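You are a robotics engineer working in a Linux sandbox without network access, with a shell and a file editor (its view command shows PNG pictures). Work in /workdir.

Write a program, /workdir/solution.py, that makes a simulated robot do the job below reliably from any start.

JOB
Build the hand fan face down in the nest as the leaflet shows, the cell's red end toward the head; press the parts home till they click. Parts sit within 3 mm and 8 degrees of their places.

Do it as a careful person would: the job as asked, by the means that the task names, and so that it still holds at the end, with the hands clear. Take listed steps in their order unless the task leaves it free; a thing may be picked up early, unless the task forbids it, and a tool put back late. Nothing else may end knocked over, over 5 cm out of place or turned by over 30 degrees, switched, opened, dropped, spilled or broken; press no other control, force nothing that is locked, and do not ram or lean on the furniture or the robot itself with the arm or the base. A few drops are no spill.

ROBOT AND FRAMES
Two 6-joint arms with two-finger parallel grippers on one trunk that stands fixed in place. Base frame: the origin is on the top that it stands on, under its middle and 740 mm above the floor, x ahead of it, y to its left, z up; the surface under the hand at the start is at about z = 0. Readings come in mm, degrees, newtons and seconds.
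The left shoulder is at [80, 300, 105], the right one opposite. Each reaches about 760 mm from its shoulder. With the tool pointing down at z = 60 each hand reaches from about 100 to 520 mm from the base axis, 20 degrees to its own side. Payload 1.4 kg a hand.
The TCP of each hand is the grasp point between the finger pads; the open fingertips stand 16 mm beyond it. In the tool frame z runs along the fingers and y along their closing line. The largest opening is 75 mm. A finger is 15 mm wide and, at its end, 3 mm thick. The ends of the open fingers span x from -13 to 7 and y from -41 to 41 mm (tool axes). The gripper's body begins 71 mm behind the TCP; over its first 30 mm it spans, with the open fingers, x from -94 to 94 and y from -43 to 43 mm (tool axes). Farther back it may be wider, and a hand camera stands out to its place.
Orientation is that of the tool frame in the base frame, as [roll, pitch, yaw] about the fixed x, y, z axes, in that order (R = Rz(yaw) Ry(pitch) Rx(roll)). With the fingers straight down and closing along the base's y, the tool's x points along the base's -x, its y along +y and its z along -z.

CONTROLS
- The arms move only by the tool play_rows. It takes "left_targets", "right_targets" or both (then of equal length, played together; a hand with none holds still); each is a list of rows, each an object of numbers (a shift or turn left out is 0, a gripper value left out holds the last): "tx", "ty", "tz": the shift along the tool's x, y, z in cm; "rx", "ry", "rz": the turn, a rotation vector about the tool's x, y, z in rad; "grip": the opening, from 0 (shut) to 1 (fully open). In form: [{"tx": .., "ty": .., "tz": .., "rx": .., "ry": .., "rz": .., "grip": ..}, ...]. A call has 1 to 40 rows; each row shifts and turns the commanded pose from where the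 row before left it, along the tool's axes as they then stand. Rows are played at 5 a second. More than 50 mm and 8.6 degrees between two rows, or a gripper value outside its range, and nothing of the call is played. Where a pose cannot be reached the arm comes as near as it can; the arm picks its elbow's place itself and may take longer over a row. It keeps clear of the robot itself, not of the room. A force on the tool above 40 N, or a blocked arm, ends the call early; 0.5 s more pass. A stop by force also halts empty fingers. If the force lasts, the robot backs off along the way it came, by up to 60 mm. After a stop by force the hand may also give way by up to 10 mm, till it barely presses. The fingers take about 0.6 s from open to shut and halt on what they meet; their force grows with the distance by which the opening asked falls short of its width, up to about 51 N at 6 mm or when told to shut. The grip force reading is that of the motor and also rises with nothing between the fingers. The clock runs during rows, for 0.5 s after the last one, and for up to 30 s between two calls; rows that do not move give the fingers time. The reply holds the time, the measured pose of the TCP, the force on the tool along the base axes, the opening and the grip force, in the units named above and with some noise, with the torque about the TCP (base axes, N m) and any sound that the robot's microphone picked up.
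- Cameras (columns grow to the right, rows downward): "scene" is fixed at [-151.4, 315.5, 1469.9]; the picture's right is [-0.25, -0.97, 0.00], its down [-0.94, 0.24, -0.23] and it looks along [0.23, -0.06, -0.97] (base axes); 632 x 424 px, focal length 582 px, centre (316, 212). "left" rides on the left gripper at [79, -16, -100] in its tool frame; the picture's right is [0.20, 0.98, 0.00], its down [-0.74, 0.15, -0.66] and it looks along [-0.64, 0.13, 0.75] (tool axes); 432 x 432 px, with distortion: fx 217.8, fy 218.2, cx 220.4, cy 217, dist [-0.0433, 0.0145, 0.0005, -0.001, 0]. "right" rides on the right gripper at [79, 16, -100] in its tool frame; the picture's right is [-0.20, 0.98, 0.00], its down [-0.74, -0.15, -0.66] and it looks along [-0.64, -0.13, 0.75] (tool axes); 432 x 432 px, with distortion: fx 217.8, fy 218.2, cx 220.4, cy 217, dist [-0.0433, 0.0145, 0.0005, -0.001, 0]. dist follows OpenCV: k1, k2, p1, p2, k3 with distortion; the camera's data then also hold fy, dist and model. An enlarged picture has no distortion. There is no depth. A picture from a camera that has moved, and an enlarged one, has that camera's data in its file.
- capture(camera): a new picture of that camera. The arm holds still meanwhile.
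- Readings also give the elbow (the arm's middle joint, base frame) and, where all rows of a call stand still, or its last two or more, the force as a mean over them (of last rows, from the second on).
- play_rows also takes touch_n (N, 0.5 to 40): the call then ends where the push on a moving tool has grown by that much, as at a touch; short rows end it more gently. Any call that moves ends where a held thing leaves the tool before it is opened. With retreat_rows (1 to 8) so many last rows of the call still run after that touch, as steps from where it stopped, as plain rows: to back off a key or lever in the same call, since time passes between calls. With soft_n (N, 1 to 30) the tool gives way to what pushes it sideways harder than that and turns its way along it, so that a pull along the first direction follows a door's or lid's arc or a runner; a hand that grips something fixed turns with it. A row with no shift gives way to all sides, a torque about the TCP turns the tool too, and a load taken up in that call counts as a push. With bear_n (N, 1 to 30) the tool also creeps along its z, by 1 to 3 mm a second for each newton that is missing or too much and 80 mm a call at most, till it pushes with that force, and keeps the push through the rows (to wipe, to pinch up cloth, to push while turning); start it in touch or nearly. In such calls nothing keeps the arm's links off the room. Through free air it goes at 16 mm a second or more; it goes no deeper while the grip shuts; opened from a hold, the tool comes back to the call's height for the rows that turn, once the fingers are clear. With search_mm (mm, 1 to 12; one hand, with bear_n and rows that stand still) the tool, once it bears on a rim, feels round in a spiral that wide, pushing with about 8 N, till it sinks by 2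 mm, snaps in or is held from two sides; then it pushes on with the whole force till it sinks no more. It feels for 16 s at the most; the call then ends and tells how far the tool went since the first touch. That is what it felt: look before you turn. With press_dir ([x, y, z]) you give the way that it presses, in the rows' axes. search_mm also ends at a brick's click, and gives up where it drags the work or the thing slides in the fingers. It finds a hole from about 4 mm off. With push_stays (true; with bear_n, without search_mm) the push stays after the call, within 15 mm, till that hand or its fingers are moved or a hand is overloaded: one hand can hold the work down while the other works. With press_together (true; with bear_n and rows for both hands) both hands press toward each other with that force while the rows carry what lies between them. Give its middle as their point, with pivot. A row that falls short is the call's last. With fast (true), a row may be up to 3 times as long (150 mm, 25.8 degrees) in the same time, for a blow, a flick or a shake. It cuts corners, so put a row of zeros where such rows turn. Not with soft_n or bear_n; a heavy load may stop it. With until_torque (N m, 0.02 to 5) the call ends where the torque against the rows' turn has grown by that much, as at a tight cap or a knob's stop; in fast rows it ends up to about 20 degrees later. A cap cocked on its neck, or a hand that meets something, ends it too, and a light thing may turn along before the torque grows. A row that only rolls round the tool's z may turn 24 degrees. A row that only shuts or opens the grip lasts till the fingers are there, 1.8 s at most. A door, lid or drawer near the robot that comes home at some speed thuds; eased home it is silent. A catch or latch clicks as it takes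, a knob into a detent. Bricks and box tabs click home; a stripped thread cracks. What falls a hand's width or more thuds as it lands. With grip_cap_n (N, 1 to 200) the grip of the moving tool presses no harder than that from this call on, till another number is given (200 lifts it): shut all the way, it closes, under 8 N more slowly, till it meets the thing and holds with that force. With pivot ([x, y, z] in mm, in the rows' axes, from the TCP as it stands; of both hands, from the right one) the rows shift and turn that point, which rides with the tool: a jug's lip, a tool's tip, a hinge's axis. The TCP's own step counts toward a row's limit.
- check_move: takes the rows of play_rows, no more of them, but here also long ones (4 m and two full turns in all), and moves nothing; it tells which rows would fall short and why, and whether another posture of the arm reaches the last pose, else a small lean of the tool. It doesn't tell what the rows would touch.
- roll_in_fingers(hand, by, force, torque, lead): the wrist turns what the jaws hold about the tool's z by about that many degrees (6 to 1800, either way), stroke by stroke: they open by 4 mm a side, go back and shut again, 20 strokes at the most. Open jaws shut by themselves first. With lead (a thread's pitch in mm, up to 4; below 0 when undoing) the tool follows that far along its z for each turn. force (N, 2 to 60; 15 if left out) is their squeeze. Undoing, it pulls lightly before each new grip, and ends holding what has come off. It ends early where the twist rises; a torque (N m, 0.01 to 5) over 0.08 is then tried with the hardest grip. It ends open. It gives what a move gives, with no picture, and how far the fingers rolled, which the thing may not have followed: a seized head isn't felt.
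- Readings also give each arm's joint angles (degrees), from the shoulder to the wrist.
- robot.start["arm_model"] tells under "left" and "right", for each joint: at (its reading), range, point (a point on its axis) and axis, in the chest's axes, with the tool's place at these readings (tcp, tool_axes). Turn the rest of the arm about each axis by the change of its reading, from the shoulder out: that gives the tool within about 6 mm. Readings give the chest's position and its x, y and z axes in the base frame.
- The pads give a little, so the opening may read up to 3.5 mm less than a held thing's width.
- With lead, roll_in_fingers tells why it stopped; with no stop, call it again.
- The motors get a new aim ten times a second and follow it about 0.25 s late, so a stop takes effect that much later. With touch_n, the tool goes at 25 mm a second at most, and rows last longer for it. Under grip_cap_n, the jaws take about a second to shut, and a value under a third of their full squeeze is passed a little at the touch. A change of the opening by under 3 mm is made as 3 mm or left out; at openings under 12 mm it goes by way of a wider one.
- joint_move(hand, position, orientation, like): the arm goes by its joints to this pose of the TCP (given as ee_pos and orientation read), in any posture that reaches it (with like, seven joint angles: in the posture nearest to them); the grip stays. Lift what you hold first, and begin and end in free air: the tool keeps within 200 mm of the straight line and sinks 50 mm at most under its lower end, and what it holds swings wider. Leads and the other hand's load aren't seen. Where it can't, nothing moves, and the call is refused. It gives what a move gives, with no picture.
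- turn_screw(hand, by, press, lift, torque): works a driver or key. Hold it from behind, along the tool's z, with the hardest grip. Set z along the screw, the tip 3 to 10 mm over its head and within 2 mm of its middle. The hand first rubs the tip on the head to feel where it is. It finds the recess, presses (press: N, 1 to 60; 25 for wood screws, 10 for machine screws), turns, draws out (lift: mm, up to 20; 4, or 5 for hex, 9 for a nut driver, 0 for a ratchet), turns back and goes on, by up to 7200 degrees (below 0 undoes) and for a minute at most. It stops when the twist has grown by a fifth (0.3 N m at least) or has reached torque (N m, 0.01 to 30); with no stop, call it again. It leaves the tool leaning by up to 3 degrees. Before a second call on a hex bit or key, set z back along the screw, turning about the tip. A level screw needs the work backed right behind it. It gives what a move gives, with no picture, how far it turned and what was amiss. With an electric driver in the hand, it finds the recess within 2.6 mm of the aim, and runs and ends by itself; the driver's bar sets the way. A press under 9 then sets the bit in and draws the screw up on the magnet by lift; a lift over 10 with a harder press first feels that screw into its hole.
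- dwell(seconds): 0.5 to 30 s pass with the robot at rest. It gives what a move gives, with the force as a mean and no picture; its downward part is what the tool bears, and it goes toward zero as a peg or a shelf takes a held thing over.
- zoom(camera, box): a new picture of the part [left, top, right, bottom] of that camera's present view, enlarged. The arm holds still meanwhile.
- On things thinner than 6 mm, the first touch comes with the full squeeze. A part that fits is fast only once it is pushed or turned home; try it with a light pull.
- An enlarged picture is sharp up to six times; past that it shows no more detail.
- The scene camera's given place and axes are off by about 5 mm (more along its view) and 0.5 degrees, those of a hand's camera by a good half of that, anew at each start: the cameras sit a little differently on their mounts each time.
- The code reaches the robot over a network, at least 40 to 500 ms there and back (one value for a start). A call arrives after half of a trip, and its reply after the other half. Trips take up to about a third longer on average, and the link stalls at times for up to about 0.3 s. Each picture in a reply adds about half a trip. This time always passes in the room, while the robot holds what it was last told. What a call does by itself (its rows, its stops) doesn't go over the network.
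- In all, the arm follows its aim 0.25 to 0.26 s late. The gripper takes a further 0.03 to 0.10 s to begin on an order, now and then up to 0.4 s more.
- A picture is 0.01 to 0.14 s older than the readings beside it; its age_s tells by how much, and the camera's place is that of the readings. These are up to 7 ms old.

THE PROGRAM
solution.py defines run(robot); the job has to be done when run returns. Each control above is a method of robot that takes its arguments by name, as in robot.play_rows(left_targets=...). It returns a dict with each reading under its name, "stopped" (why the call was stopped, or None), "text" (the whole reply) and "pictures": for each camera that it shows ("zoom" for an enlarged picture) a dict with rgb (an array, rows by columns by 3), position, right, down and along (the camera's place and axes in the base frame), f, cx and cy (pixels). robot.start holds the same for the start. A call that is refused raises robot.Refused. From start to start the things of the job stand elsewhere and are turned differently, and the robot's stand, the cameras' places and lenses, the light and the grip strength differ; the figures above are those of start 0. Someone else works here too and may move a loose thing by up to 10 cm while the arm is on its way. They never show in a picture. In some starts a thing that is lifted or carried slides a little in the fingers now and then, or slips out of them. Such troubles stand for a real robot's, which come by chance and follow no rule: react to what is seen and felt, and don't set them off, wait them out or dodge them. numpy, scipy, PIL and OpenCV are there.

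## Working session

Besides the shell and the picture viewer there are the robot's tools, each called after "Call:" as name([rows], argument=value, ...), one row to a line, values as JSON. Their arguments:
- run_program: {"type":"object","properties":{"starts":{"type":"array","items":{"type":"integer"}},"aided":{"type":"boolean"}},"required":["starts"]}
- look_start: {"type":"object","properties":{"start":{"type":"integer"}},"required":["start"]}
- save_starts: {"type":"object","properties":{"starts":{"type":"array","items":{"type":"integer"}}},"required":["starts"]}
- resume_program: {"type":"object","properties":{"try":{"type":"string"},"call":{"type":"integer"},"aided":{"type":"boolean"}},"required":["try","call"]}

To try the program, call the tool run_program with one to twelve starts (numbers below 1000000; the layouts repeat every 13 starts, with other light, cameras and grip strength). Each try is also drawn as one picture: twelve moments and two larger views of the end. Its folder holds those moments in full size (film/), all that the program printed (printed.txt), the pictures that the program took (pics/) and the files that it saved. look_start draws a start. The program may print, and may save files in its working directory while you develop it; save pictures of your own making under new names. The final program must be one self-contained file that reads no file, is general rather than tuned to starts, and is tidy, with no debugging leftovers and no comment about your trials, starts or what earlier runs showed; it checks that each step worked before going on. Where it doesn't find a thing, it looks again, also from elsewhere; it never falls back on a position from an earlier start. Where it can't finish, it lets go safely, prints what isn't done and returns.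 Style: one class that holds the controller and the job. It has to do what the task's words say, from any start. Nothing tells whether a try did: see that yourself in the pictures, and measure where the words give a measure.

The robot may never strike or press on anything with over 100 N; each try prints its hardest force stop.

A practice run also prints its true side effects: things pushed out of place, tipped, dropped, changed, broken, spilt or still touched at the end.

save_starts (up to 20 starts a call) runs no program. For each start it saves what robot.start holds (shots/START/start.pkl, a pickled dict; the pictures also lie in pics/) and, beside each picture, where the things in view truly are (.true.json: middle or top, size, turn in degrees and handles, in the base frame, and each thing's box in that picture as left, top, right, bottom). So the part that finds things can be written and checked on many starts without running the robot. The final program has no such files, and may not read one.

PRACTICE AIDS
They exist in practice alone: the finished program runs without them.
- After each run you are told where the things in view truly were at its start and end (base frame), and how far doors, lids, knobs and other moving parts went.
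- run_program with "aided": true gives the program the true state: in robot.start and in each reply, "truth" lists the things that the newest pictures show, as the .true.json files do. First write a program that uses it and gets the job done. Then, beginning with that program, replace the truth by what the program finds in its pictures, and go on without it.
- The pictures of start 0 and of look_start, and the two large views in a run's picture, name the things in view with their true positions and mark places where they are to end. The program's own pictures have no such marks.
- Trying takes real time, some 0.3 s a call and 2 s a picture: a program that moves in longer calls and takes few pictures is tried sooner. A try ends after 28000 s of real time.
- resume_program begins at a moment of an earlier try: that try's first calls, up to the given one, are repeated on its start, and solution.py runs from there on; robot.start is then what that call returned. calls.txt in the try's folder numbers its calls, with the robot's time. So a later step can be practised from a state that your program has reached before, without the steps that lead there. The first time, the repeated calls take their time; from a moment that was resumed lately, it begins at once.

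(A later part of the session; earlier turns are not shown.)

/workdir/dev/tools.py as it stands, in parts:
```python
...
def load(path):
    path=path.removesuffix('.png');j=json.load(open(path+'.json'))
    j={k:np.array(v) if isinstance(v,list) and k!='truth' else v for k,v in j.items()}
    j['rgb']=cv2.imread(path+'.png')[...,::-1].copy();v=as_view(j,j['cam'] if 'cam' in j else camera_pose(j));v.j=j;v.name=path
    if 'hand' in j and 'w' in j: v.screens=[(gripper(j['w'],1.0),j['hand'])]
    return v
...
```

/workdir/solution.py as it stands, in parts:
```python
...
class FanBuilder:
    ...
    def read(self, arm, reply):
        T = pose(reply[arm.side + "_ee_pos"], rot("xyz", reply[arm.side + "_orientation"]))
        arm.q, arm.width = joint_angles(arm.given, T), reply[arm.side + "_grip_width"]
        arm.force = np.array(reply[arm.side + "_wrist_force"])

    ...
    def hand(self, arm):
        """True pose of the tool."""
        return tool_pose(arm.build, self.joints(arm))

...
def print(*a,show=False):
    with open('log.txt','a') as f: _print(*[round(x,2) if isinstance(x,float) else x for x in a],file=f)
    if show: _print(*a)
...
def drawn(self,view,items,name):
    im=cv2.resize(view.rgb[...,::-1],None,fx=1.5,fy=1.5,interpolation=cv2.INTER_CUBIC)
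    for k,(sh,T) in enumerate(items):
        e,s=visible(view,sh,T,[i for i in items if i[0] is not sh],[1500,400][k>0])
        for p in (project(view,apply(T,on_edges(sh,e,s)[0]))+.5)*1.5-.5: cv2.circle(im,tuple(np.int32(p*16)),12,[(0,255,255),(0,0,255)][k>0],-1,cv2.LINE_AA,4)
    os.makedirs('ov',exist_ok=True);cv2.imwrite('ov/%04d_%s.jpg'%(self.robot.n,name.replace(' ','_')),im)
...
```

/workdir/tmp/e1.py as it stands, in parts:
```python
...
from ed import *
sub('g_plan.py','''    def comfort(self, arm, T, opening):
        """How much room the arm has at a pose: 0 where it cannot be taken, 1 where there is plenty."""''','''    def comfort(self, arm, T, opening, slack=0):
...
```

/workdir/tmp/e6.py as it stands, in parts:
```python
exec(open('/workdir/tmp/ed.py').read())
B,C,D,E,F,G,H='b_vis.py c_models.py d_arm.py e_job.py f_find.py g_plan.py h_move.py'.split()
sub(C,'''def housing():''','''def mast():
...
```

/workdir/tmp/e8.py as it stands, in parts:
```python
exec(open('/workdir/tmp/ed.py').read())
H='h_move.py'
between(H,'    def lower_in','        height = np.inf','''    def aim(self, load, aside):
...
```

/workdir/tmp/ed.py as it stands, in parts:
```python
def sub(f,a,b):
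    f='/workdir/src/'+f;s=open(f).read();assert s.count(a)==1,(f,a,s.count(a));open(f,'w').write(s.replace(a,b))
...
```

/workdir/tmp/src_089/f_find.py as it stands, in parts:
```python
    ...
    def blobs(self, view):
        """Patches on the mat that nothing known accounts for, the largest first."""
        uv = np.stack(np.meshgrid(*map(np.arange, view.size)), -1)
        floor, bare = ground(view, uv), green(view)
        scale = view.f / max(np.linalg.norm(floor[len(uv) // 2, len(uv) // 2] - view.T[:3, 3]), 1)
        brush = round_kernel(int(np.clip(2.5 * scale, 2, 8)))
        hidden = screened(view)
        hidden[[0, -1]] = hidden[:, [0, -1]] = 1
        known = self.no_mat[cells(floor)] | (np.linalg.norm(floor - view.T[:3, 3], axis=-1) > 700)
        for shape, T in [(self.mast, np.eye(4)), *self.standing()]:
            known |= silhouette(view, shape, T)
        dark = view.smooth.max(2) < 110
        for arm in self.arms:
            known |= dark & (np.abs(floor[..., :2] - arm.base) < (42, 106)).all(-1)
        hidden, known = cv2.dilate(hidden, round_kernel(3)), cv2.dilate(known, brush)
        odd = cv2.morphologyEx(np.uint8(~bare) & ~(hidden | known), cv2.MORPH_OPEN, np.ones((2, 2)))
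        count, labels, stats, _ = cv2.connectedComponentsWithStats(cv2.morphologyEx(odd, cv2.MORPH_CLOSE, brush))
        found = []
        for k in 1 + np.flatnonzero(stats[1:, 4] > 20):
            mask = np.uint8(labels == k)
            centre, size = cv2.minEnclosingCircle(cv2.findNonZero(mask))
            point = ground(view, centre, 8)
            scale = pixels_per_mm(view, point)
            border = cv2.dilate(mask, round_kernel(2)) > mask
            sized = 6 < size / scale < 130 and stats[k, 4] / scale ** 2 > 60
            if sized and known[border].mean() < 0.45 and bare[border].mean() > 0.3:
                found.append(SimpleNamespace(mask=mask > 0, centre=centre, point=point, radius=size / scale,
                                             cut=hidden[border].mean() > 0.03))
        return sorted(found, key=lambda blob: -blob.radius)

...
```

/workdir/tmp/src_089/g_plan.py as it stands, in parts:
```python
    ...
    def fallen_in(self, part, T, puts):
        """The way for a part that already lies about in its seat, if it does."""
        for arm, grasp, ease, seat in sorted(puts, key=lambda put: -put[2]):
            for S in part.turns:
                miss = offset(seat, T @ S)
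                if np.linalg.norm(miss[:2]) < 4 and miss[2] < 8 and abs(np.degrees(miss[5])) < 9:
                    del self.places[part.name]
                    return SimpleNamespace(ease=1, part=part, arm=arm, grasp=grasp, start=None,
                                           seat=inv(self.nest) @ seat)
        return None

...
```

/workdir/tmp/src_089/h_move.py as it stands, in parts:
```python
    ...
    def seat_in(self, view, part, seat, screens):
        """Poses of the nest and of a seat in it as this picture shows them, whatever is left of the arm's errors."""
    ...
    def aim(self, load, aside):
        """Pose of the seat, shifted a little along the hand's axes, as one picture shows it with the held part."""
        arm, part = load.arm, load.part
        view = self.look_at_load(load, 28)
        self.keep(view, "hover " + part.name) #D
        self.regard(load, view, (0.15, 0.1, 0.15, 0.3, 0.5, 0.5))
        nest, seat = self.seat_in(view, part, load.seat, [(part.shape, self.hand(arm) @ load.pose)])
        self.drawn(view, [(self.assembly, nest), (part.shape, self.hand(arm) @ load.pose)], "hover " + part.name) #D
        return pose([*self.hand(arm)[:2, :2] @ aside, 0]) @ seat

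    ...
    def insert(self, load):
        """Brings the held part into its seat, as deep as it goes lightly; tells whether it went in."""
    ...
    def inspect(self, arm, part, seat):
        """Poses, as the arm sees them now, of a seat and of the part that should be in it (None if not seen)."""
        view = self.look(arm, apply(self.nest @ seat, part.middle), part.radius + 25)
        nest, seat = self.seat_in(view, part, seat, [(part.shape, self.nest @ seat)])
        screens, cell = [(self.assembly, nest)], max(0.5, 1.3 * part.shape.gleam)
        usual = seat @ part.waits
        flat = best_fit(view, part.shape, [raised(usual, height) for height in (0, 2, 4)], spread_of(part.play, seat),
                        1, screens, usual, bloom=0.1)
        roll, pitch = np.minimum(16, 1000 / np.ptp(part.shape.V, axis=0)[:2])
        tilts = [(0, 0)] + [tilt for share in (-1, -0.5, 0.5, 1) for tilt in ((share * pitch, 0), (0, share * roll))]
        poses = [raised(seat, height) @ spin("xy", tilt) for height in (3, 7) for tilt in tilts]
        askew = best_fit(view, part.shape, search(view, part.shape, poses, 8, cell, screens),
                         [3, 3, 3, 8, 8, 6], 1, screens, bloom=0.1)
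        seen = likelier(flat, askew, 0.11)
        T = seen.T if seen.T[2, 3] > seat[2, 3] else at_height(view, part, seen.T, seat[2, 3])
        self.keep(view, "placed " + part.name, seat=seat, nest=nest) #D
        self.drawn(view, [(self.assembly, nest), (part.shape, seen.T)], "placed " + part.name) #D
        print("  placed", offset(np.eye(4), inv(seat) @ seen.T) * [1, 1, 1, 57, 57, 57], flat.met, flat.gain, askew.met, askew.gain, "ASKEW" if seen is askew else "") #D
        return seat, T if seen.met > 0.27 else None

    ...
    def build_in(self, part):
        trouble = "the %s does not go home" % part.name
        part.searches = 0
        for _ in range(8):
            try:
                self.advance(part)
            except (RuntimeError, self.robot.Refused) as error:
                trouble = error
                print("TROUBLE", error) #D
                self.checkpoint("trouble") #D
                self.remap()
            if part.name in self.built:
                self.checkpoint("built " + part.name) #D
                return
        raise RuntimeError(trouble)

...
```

```bash
cd /workdir; echo == 94 rotor; awk '/^plan rotor/{f=1} /built rotor/{f=0} f' runs/089_start94/log.txt | grep -v -E "settle|nest \[|work \[|strain|relaxed" | cut -c1-200 | head -40; echo == 90 motor;  awk '/^plan motor/{f=1} /built motor/{f=0} f' runs/089_start90/log.txt | grep -v -E "settle|nest \[|work \[|strain|relaxed" | cut -c1-200 | head -30; echo == 96 shell; awk '/^plan back shell/{f=1} /built back shell/{f=0} f' runs/089_start96/log.txt | grep -v -E "settle|nest \[|work \[|strain|relaxed" | cut -c1-170; cat src/d_arm.py | sed -n 95,181p
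```

```text
== 94 rotor
plan rotor right direct 0.36 0
  sight [-0.12  4.91  0.77  0.21  0.36 -0.49] 0.61 r 453.77 free z 1.01
  #379  right hand out of reach, approached as far as the arm can: row 1 (row 1: the arm would meet the robot's body; short by 6.0 mm and 1.0 degrees)
  #380  right hand out of reach, approached as far as the arm can: row 1 (row 1: the arm would meet the robot's body; short by 7.0 mm and 1.0 degrees)
  #381  right hand out of reach, approached as far as the arm can: row 1 (row 1: the arm would meet the robot's body; short by 4.0 mm and 1.0 degrees)
  #382  right hand out of reach, approached as far as the arm can: row 1 (row 1: the arm would meet the robot's body; short by 3.0 mm and 1.0 degrees)
  #383  right hand out of reach, approached as far as the arm can: row 1 (row 1: the arm would meet the robot's body; short by 3.0 mm and 1.0 degrees)
  #384  right hand out of reach, approached as far as the arm can: row 1 (row 1: the arm would meet the robot's body; short by 3.0 mm and 1.0 degrees)
  grip 27.2 18 off [1.15 0.09 3.53] [1.15 0.09 3.53]
TROUBLE the fingers missed the rotor
== checkpoint 386 trouble t 889 cpu 54
doubt [ 92.46 152.49   8.  ] 50
  blob [ 93.83 152.56   8.  ] 21.6
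    rotor 0.67 1.00 0.99 z0.9
found rotor [ 92.08 152.45   0.  ] 66 2.16
plan rotor left relay 0.98 0
  sight [ 0.47 -0.65  0.48  0.06 -0.05 -0.03] 0.62 r 151.67 free z 0.67
  grip 16.1 18 off [0.02 0.12 0.11] [-0.18 -0.17  0.3 ]
  in hand [ 0.09 -0.3   0.13  0.46 -0.4   0.1 ] 0.56 85.43 0.55 82.84 
  in hand [ 0.01  0.02  0.    0.03 -0.    0.07] 0.57 89.84 0.58 92.55 
plan rotor right direct 1.0 0
  sight [ 0.58  1.72 -0.35 -0.13 -0.08  0.39] 0.63 r 310.01 free z -0.69
  grip 16.1 18 off [ 0.22 -0.8   0.2 ] [ 0.04 -0.32  0.19]
  in hand [-0.11 -0.08  0.04  0.31 -0.3   0.  ] 0.55 80.42 0.54 79.3 
== checkpoint 428 over rotor t 989 cpu 64
  in hand [-0.01  0.01 -0.    0.03  0.08  0.17] 0.63 104.92 0.64 107.17 
  in hand [ 0.    0.    0.01  0.03 -0.01  0.07] 0.65 109.4 0.65 108.84 
  start [-0.27  0.64  8.39] dipped [ 0.46 -0.42  4.69]
  slid [ 0.58 -0.19  1.6 ]
  lowered [ 0.58 -0.19  1.6 ] [-0.1  0.2  1. ]
  placed [-0.   -0.16  1.81 -0.03  0.26 -0.07] 0.67 141.63 0.67 141.01 
  #451  heard: snap
  push 19 [ 0.56 -0.07 -2.7 ] [-0.8  1.2 20. ]
== 90 motor
plan motor left relay 0.43 15
  #278  left hand out of reach, approached as far as the arm can: row 12 (row 12: the arm would meet the robot's body; short by 4.0 mm and 0.0 degrees)
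TROUBLE the left arm was stopped on its way
== checkpoint 279 trouble t 726 cpu 44
plan motor left relay 0.21 15
  #281  left hand out of reach, approached as far as the arm can: row 3 (row 3: the arm would meet the robot's body; short by 10.0 mm and 0.0 degrees)
TROUBLE the left arm was stopped on its way
== checkpoint 282 trouble t 732 cpu 45
plan motor left relay 0.11 15
  #284  left hand out of reach, approached as far as the arm can: row 3 (row 3: the arm would meet the robot's body; short by 8.0 mm and 0.0 degrees)
TROUBLE the left arm was stopped on its way
== checkpoint 285 trouble t 736 cpu 45
plan motor left relay 0.05 15
  sight [-0.83  0.01 -0.21  0.17  0.19 -0.11] 0.57 r 115.89 free z -0.93
  grip 13.6 15 off [ 0.17 -0.39 -0.02] [ 0.47 -1.08 -0.33]
  in hand [-0.65 -0.05  0.02 -0.01  0.1  -0.2 ] 0.61 40.86 0.61 41.29 
  in hand [ 0.    0.    0.01  0.    0.04 -0.06] 0.59 38.79 0.59 39.08 
plan motor left relay 0.64 31
  sight [ 1.11  4.31  0.04 -0.03 -0.03 -0.25] 0.51 r 183.34 free z -0.63
  grip 13.9 15 off [-0.35  0.1   0.45] [ 0.14 -0.29  0.34]
  in hand [ 0.34 -0.09  0.07 -0.03  0.44 -0.16] 0.57 29.96 0.57 29.99 
  in hand [-0.02 -0.01 -0.   -0.01 -0.03  0.04] 0.72 43.34 0.72 43.34 
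plan motor left direct 0.99 0
  sight [-0.39  0.67 -0.58 -0.22  0.15  0.02] 0.63 r 275.92 free z -0.55
  grip 13.6 15 off [ 0.11 -0.42 -0.07] [ 0.31 -0.22  0.03]
  in hand [-0.12 -0.01  0.04 -0.27 -0.03 -0.12] 0.64 35.78 0.64 35.79 
== checkpoint 342 over motor t 868 cpu 50
  in hand [ 0.    0.01 -0.    0.02  0.08  0.  ] 0.62 33.51 0.62 33.73 
  in hand [-0.03  0.   -0.03 -0.03 -0.06  0.  ] 0.59 31.12 0.59 31.13 
  start [0.33 0.39 7.87] dipped [-0.52 -0.53  4.33]
== 96 shell
plan back shell left relay 0.52 28
  sight [ 0.16 -1.25  1.7  -0.43 -0.09 -0.13] 0.57 r 443.56 free z 1.89
  grip 31.0 33.8 off [-0.2  -0.09  0.33] [ 1.07 -1.18  1.57]
  in hand [ 0.22 -0.08  0.32  0.17  0.12 -0.1 ] 0.39 131.19 0.44 180.12 
  in hand [-0.01 -0.01  0.02  0.01 -0.01 -0.01] 0.38 125.12 0.43 171.88 
plan back shell left direct 0.86 0
  sight [ 0.24  2.53  0.4   0.04 -0.35 -0.13] 0.61 r 403.33 free z 0.37
  grip 31.0 33.8 off [0.22 0.19 0.23] [-0.28 -0.42 -0.27]
  in hand [ 0.24  0.39 -0.15  0.69  0.16  0.54] 0.52 400.29 0.5 358.63 
== checkpoint 746 over back shell t 1566 cpu 87
  in hand [-0.03 -0.04 -0.01 -0.05 -0.08 -0.6 ] 0.54 428.62 0.56 488.9 
  in hand [-0.03 -0.03 -0.01 -0.04 -0.07  0.03] 0.54 433.95 0.54 440.14 
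  start [-0.92  0.55 17.19] dipped [-0.5  -0.24 12.57]
  in hand [-0.03 -0.03 -0.01 -0.03 -0.06 -0.02] 0.54 432.64 0.55 449.01 
  start [0.33 0.35 7.25] dipped [0.14 1.07 1.61]
  lowered [0.14 1.07 1.61] [-1.1  0.3  0.1]
  placed [-0.09 -0.11  1.94  0.73 -0.09 -0.27] 0.58 704.26 0.6 673.05 
  push 24 [ 1.16 -2.42 -4.81] [ 0.8  1.1 24.6]
  placed [ 0.11 -0.02  0.94 -0.22 -0.39  0.11] 0.54 433.62 0.54 436.73 
  push 29 [-0.46  0.45 -4.16] [ 0.2 -0.2 28.4]
  placed [-0.03 -0.09  1.68  0.6  -0.27  0.09] 0.6 815.32 0.59 766.74 
  #824  heard: snap
  push 24 [-0.02 -0.75 -3.38] [ 0.  -0.2 24.4]
    _, elbow, pitch_joint, wrist = arm_chain(build, q)
    outward = np.cross(pitch_joint - wrist, [np.sin(np.radians(q[0])), -np.cos(np.radians(q[0])), 0]) / LINKS[2]
    balls = [wrist + 45 * outward, pitch_joint, *[pitch_joint + (elbow - pitch_joint) * s for s in (0.25, 0.5)]]
    body = BODY_POINTS * [1, max(45, width / 2 + 28), 1]
    return np.vstack([apply(T, HAND_POINTS), apply(T, body), *[BALL * 42 + p for p in balls]])


def room_from_arm(arm, reading, points):
    """How far points are from the limit that the robot keeps round an arm's foot and upper arm."""
    foot = np.linalg.norm((np.abs(points - [*arm.base, 42]) - [7, 76, 0]).clip(0), axis=1) - 33.5
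    shoulder, elbow = arm_chain(arm.given, reading)[:2]
    share = ((points - shoulder) @ (elbow - shoulder) / LINKS[0] ** 2).clip(0, 1)
    return np.minimum(foot, np.linalg.norm(points - shoulder - share[:, None] * (elbow - shoulder), axis=1) - 47)


def room_from_self(arm, q, width):
    """How far the hand and its camera are from that limit of their own arm, which goes by the readings."""
    body = grid([-94, -64, -35, -6], [-44, 0, 44], [-65, -95])
    points = np.vstack([both_fingers(width, 4), body, [77.5, -16 * arm.outward, -115]])
    room = room_from_arm(arm, q - arm.errors, apply(tool_pose(arm.given, q - arm.errors), points))
    return min(room[:-1].min(), room[-1] - 17)


# ---------------------------------------------------------------- the bench as a map of heights

MAP_CORNER, MAP_SIZE = np.array([-300, -850]), (1000, 1700)
MAT_CELL = 4
TALL = 400.0


def cells(points):
    """Map rows and columns of points."""
    index = np.clip(np.rint(points[..., :2] - MAP_CORNER).astype(int), 0, np.array(MAP_SIZE) - 1)
    return index[..., 0], index[..., 1]


def round_kernel(radius):
    return cv2.getStructuringElement(cv2.MORPH_ELLIPSE, (2 * radius + 1,) * 2)


def paint_heights(heights, shape, T):
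    corners = apply(T, shape.V)[shape.F[shape.normal @ T[2, :3] > 0.02]]
    layer = np.full_like(heights, -1)
    tops = corners[..., 2].max(1)
    pixels = np.rint((corners[..., :2] - MAP_CORNER)[..., ::-1] * 8).astype(np.int32)
    for k in np.argsort(tops):
        cv2.fillConvexPoly(layer, pixels[k], float(tops[k]), cv2.LINE_8, 3)
    np.maximum(heights, layer, out=heights)


def headroom(heights, points):
    return (points[:, 2] - heights[cells(points)]).min()


def landed(view, part, T, heights):
    """The pose T moved along the line of sight till the part lies on what is under it."""
    below = cv2.erode(heights.clip(0), round_kernel(1))
    poses = [at_height(view, part, T, T[2, 3] + lift) for lift in np.arange(-8, 8.1, 0.25)]
    return min(poses, key=lambda P: abs(headroom(below, apply(P, part.shape.V))))


def widened(heights):
    """The map as it is and with everything on it widened, by margin."""
    maps = {0: heights, 1: cv2.dilate(heights, round_kernel(1)), 3: cv2.dilate(heights, round_kernel(3))}
    for narrow, wide in ((3, 6), (6, 12), (12, 21)):
        maps[wide] = cv2.dilate(maps[narrow], round_kernel(3), iterations=(wide - narrow) // 3)
    return maps


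def mat_points():
    x, y = np.meshgrid(*[np.arange(0, n, MAT_CELL) + c for n, c in zip(MAP_SIZE, MAP_CORNER)], indexing="ij")
    return np.stack([x, y, 0 * x], -1)


def behind_mat(mat, paper, least):
    """Heights beyond the last green seen in each lane: there the cartons stand, and the leaflet that leans back."""
    patches, _ = ndimage.label(ndimage.binary_opening(mat, np.ones((2, 3))))
    mat = (np.bincount(patches.ravel())[patches] > 400) & (patches > 0)
    rows = np.arange(len(mat))[:, None]
    bulky = ndimage.grey_opening(~mat & (rows * MAT_CELL > least - MAP_CORNER[0]), 110 // MAT_CELL)
    last = ((mat & ~np.logical_or.accumulate(bulky)) * rows).max(0)
    last = ndimage.grey_opening(ndimage.grey_closing(last, 80 // MAT_CELL), 130 // MAT_CELL)
    strip = np.take_along_axis(paper, np.minimum(last + np.arange(1, 6)[:, None], len(mat) - 1), 0).sum(0) > 0
    leaflet = ndimage.binary_erosion(ndimage.binary_opening(ndimage.binary_closing(strip, np.ones(5)), np.ones(60)),
                                     np.ones(9))
    depth = np.arange(MAP_SIZE[0])[:, None] - np.maximum(last * MAT_CELL, least - MAP_CORNER[0]).repeat(MAT_CELL)
    return np.where(depth > 0, np.where(leaflet.repeat(MAT_CELL), np.minimum(15 + 2.8 * depth, TALL), TALL), -1)
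```

```bash
cd /workdir; ./mk; grep -n -E '#' solution.py | grep -v -- '-----' | cut -c1-160
```

```text
built
569:# Cross-sections of a finger: distance from its tip, back edge (tool x), inner and outer face (from the opening).
```

```bash
cd /workdir; sed -n 30,148p src/a_geo.py; sed -n 1,94p src/d_arm.py
```

```text
def spin(axis, degrees):
    return pose(R=rot(axis, degrees))


def inv(T):
    return pose(-T[:3, :3].T @ T[:3, 3], T[:3, :3].T)


def apply(T, points):
    return np.asarray(points, float) @ T[:3, :3].T + T[:3, 3]


def rotvec(R):
    return Rotation.from_matrix(R[:3, :3]).as_rotvec()


def turn(vector):
    return cv2.Rodrigues(np.asarray(vector, float))[0]


def unit(v):
    return v / (np.linalg.norm(v, axis=-1, keepdims=True) + 1e-12)


def heading(T):
    return np.degrees(np.arctan2(T[1, 0] - T[0, 1], T[0, 0] + T[1, 1]))


def upright(T):
    return T[2, 2] > 0.7


def wrap(angle, period=360):
    return (angle + period / 2) % period - period / 2


def offset(A, B):
    """Shift (mm) and turn (radians) that bring pose A to pose B, in base axes."""
    return np.r_[B[:3, 3] - A[:3, 3], rotvec(B[:3, :3] @ A[:3, :3].T)]


def nudged(T, step):
    return pose(T[:3, 3] + step[:3], turn(step[3:]) @ T[:3, :3])


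def raised(T, height):
    return pose([0, 0, height]) @ T


# ---------------------------------------------------------------- meshes


def loft(rings, closed=False):
    """Mesh through a row of equally long point rings, joined up or capped at both ends."""
    rings = np.asarray(rings, float)
    n, m = rings.shape[:2]
    faces = []
    for i in range(n if closed else n - 1):
        for j in range(m):
            a, b, c, d = i * m + j, i * m + (j + 1) % m, (i + 1) % n * m + (j + 1) % m, (i + 1) % n * m + j
            faces += [(a, b, c), (a, c, d)]
    if not closed:
        for j in range(1, m - 1):
            faces += [(0, j + 1, j), ((n - 1) * m, (n - 1) * m + j, (n - 1) * m + j + 1)]
    V, F = rings.reshape(-1, 3), np.array(faces)
    return V, F if np.linalg.det(V[F]).sum() > 0 else F[:, ::-1]


def lathe(profile, first=0, last=360, sides=48):
    """An (r, z) outline turned about z."""
    r, z = np.array(profile, float).T
    whole = last - first == 360
    angles = np.radians(np.linspace(first, last, sides + 1)[:sides + 1 - whole])
    return loft([np.c_[r * np.cos(a), r * np.sin(a), z] for a in angles], whole)


def turned(profile):
    """A full round body with this (r, z) side."""
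    a = np.arange(32) * np.pi / 16
    return loft([np.c_[r * np.cos(a), r * np.sin(a), np.full(32, z)] for r, z in profile])


def tube(inner, outer, low, high, **kw):
    return lathe([(inner, low), (outer, low), (outer, high), (inner, high)], **kw)


def disc(radius, low, high, at=(0, 0), sides=32):
    a = np.arange(sides) * 2 * np.pi / sides
    return prism(np.c_[at[0] + radius * np.cos(a), at[1] + radius * np.sin(a)], low, high)


def prism(outline, low, high, axes=(0, 1, 2)):
    """An outline drawn out along the third of the given axes."""
    return loft([np.c_[outline, np.full(len(outline), h)][:, np.argsort(axes)] for h in (low, high)])


def box(x0, x1, y0, y1, z0, z1):
    return prism([(x0, y0), (x1, y0), (x1, y1), (x0, y1)], z0, z1)


def wire(path):
    """A hair-thin mesh along a level path."""
    path = np.array(path, float)
    side = np.cross(unit(np.gradient(path, axis=0)), [0, 0, 1])
    a = np.arange(4)[:, None] * np.pi / 2
    return loft([p + 0.1 * (np.cos(a) * s + np.sin(a) * [0, 0, 1]) for p, s in zip(path, side)])


def moved(mesh, T):
    return apply(T, mesh[0]), mesh[1]


def repeated(meshes, times):
    return [moved(mesh, spin("z", 360 * k / times)) for mesh in meshes for k in range(times)]


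def mirrored(mesh):
    return [mesh, (mesh[0] * [-1, 1, 1], mesh[1][:, ::-1])]


# ---------------------------------------------------------------- the arms

SHOULDER = (20.0, 105.0)
LINKS = np.array([264.0, 252.25, 74.0])
ELBOW_SET = 13.76
WRIST_TO_TCP = np.array([44.0, 0.0, 166.3])
LIMITS = np.array([(-148, 148), (-88, 118), (22, 175), (-88, 88), (-88, 88), (-118, 118)], float)
FRICTION = np.array([0.21, 0.55, 0.5, 0.31, 0.41, 0.37])
BACKLASH = np.array([0.15, 0, 0, 0.05, 0.05, 0])
STIFFNESS = np.array([80, 80, 80, 10, 10, 10]) * 1000 * (np.pi / 180) ** 2


def arm_chain(build, q):
    """Shoulder, elbow, wrist pitch joint and wrist centre for the joint angles q.

    The build tells where the arm stands and how the tool sits on its flange."""
    pitch = np.radians([q[1], q[1] + q[2] - ELBOW_SET, q[1] + q[2] + q[3]])
    out = np.cumsum([SHOULDER[0], *LINKS * np.sin(pitch)])
    up = np.cumsum([SHOULDER[1], *LINKS * np.cos(pitch)])
    return apply(build.stand, np.array([out * np.cos(np.radians(q[0])), out * np.sin(np.radians(q[0])), up]).T)


def tool_pose(build, q):
    a = np.radians(q)
    R = build.stand[:3, :3] @ turn([0, 0, a[0]]) @ turn([0, a[1:4].sum(), 0]) @ turn([a[4], 0, 0]) @ turn([0, 0, a[5]])
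    return pose(arm_chain(build, q)[-1] + R @ WRIST_TO_TCP, R) @ build.flange


def joint_angles(build, T):
    """Joint angles for a tool pose; out of reach they leave LIMITS."""
    T = inv(build.stand) @ T @ inv(build.flange)
    x, y, z = T[:3, 3] - T[:3, :3] @ WRIST_TO_TCP
    swing = np.arctan2(y, x)
    M = turn([0, 0, -swing]) @ T[:3, :3]
    pitch = np.arctan2(M[0, 2], M[2, 2]) % (2 * np.pi)
    out, up = np.hypot(x, y) - SHOULDER[0] - LINKS[2] * np.sin(pitch), z - SHOULDER[1] - LINKS[2] * np.cos(pitch)
    a, b = LINKS[:2]
    bend = np.arccos(min(max((out ** 2 + up ** 2 - a ** 2 - b ** 2) / (2 * a * b), -1), 1))
    bend = max(bend, np.radians(LIMITS[2, 0] - 4 - ELBOW_SET))
    shoulder = np.arctan2(out, up) - np.arctan2(b * np.sin(bend), a + b * np.cos(bend))
    elbow = bend + np.radians(ELBOW_SET)
    return np.degrees([swing, shoulder, elbow, pitch - shoulder - elbow, -np.arcsin(min(max(M[1, 2], -1), 1)),
                       np.arctan2(M[1, 0], M[1, 1])])


def jacobian(build, q, point):
    """How a point that rides with the tool moves for a degree of each joint."""
    local = apply(inv(tool_pose(build, q)), point)
    return np.array([apply(tool_pose(build, q + d), local) - point for d in np.eye(6) / 100]).T * 100


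def room_in_joints(arm, q):
    """How far the readings at the true joint angles q are from their limits."""
    reading = q - arm.errors
    return min((reading - LIMITS[:, 0]).min(), (LIMITS[:, 1] - reading).min())


def straight(A, B, step, turn_step=6.0):
    """Poses from A (left out) to B along a straight line."""
    d = offset(A, B)
    n = int(max(np.linalg.norm(d[:3]) / step, np.degrees(np.linalg.norm(d[3:])) / turn_step)) + 1
    return [nudged(A, d * k / n) for k in range(1, n + 1)]


def grid(xs, ys, zs):
    return np.stack(np.meshgrid(xs, ys, zs), -1).reshape(-1, 3)


def finger_points():
    """Points on one finger, with its inner face at y = 0."""
    points = []
    for d in (0, 1.5, 3, 5, 7, 9, 12, 15, 19, 23, 28, 34, 41, 50, 58, 67, 76):
        back, inner, outer = (np.interp(d, FINGER[:, 0], FINGER[:, k]) for k in (1, 2, 3))
        back = min(back, -6.3 - 0.94 * d)
        points.append(grid(np.linspace(back, 6.5, 9 + (d > 8) * 5), np.linspace(inner, outer, 3), [TIP - d]))
    return np.vstack(points)


FINGER_POINTS = finger_points()
BALL = unit(np.array([p for p in grid(*[(-1, -0.4, 0.4, 1)] * 3) if np.abs(p).max() == 1]))
HAND_POINTS = np.vstack([grid([20, 40, 58, 79, 100], [-36, -12, 12, 36], [-84, -125]),
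                         *[BALL * 38 + [-44, 0, z] for z in (-125, -166)]])
BODY_POINTS = grid(np.linspace(-94, 8, 8), np.linspace(-1, 1, 9), [-60, -95])


def both_fingers(width, every=1):
    points = FINGER_POINTS[::every] + [0, width / 2, 0]
    return np.vstack([points, points * [1, -1, 1]])


def arm_points(build, q, T, width):
    """Points on the hand's body, the wrist and the forearm."""
```

```bash
cd /workdir; python3 - <<'E'
import sys; sys.path.insert(0,'tmp')
from ed import *
sub('h_move.py','for _ in range(8):\n            try:\n                self.advance','for _ in range(12):\n            try:\n                self.advance')
sub('h_move.py','''        except (RuntimeError, self.robot.Refused) as error:
            print("Stopped: %s." % error)''','''        except Exception as error:
            print("Stopped: %s." % error)
            print(__import__("traceback").format_exc()) #D''')
sub('h_move.py','''            except (RuntimeError, self.robot.Refused) as error:
                print("The %s hand is not clear''','''            except Exception as error:
                print("The %s hand is not clear''')
E
./mk; cat > tmp/lint.py <<'E'
import ast,builtins,sys,re
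src=open('solution.py').read();t=ast.parse(src)
names=[n.id for n in ast.walk(t) if isinstance(n,ast.Name) and isinstance(n.ctx,ast.Load)]
attrs=[n.attr for n in ast.walk(t) if isinstance(n,ast.Attribute) and isinstance(n.ctx,ast.Load)]
for n in t.body:
    if isinstance(n,ast.FunctionDef) and n.name not in names: print('unused func',n.name)
    if isinstance(n,ast.Assign):
        for x in ast.walk(n.targets[0]):
            if isinstance(x,ast.Name) and x.id not in names: print('unused const',x.id)
    if isinstance(n,ast.ClassDef):
        meths={m.name for m in n.body if isinstance(m,ast.FunctionDef)}
        for m in meths:
            if m not in attrs and m!='__init__': print('unused method',m)
        stored={x.attr for x in ast.walk(n) if isinstance(x,ast.Attribute) and isinstance(x.ctx,ast.Store)}
        for x in ast.walk(n):
            if isinstance(x,ast.Attribute) and isinstance(x.value,ast.Name) and x.value.id=='self' and x.attr not in meths|stored: print('unknown self.',x.attr)
glob={n.name for n in t.body if isinstance(n,(ast.FunctionDef,ast.ClassDef))}|{x.id for n in t.body if isinstance(n,ast.Assign) for x in ast.walk(n) if isinstance(x,ast.Name) and isinstance(x.ctx,ast.Store)}|{(a.asname or a.name) for n in t.body if isinstance(n,(ast.Import,ast.ImportFrom)) for a in n.names}|set(dir(builtins))
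for n in t.body:
    if isinstance(n,(ast.Import,ast.ImportFrom)):
        for a in n.names:
            if (a.asname or a.name) not in names: print('unused import',a.name)
def funcs():
    for n in t.body:
        if isinstance(n,ast.FunctionDef): yield n
        if isinstance(n,ast.ClassDef): yield from [m for m in n.body if isinstance(m,ast.FunctionDef)]
for f in funcs():
    st={x.id for x in ast.walk(f) if isinstance(x,ast.Name) and isinstance(x.ctx,ast.Store)}|{x.arg for x in ast.walk(f) if isinstance(x,ast.arg)}|{x.name for x in ast.walk(f) if isinstance(x,(ast.FunctionDef,ast.ExceptHandler)) and x is not f and x.name}
    ld={x.id for x in ast.walk(f) if isinstance(x,ast.Name) and isinstance(x.ctx,ast.Load)}
    for x in ld-st-glob: print('undefined',f.name,x)
    for x in st-ld-{'_','self'}: print('unused local',f.name,x)
print(len(re.findall(r'print\(',src)),'prints; open(',src.count('open('))
E
python3 tmp/lint.py; grep -n "print(" solution.py
```

```text
built
unused func run
unused local blobs count
unused local fallen_in ease
unused local aim nest
3 prints; open( 0
2100:            print("Stopped: %s." % error)
2105:                print("The %s hand is not clear: %s." % (arm.side, error))
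2107:        print("Not built in: %s." % ", ".join(left) if left else "The fan is built.")
```

```bash
cd /workdir; python3 - <<'E'
import sys; sys.path.insert(0,'tmp')
from ed import *
sub('f_find.py','count, labels, stats, _ =','_, labels, stats, _ =')
sub('g_plan.py','for arm, grasp, ease, seat in sorted(puts','for arm, grasp, _, seat in sorted(puts')
sub('h_move.py','''        nest, seat = self.seat_in(view, part, load.seat, [(part.shape, self.hand(arm) @ load.pose)])
        self.drawn(view, [(self.assembly, nest), (part''','''        _, seat = self.seat_in(view, part, load.seat, [(part.shape, self.hand(arm) @ load.pose)])
        self.drawn(view, [(self.assembly, _), (part''')
sub('h_move.py','''        nest, seat = self.seat_in(view, part, seat, [(part.shape, self.nest @ seat)])
        screens, cell = [(self.assembly, nest)],''','''        nest_pose, seat = self.seat_in(view, part, seat, [(part.shape, self.nest @ seat)])
        screens, cell = [(self.assembly, nest_pose)],''')
sub('h_move.py','seat=seat, nest=nest) #D','seat=seat, nest=nest_pose) #D')
sub('h_move.py','self.drawn(view, [(self.assembly, nest), (part.shape, seen.T)]','self.drawn(view, [(self.assembly, nest_pose), (part.shape, seen.T)]')
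E
./mk; python3 tmp/lint.py; awk 'length>120' solution.py; cp solution.py tmp/final_090.py; rm -rf tmp/src_090; cp -r src tmp/src_090
```

```text
built
unused func run
3 prints; open( 0
```

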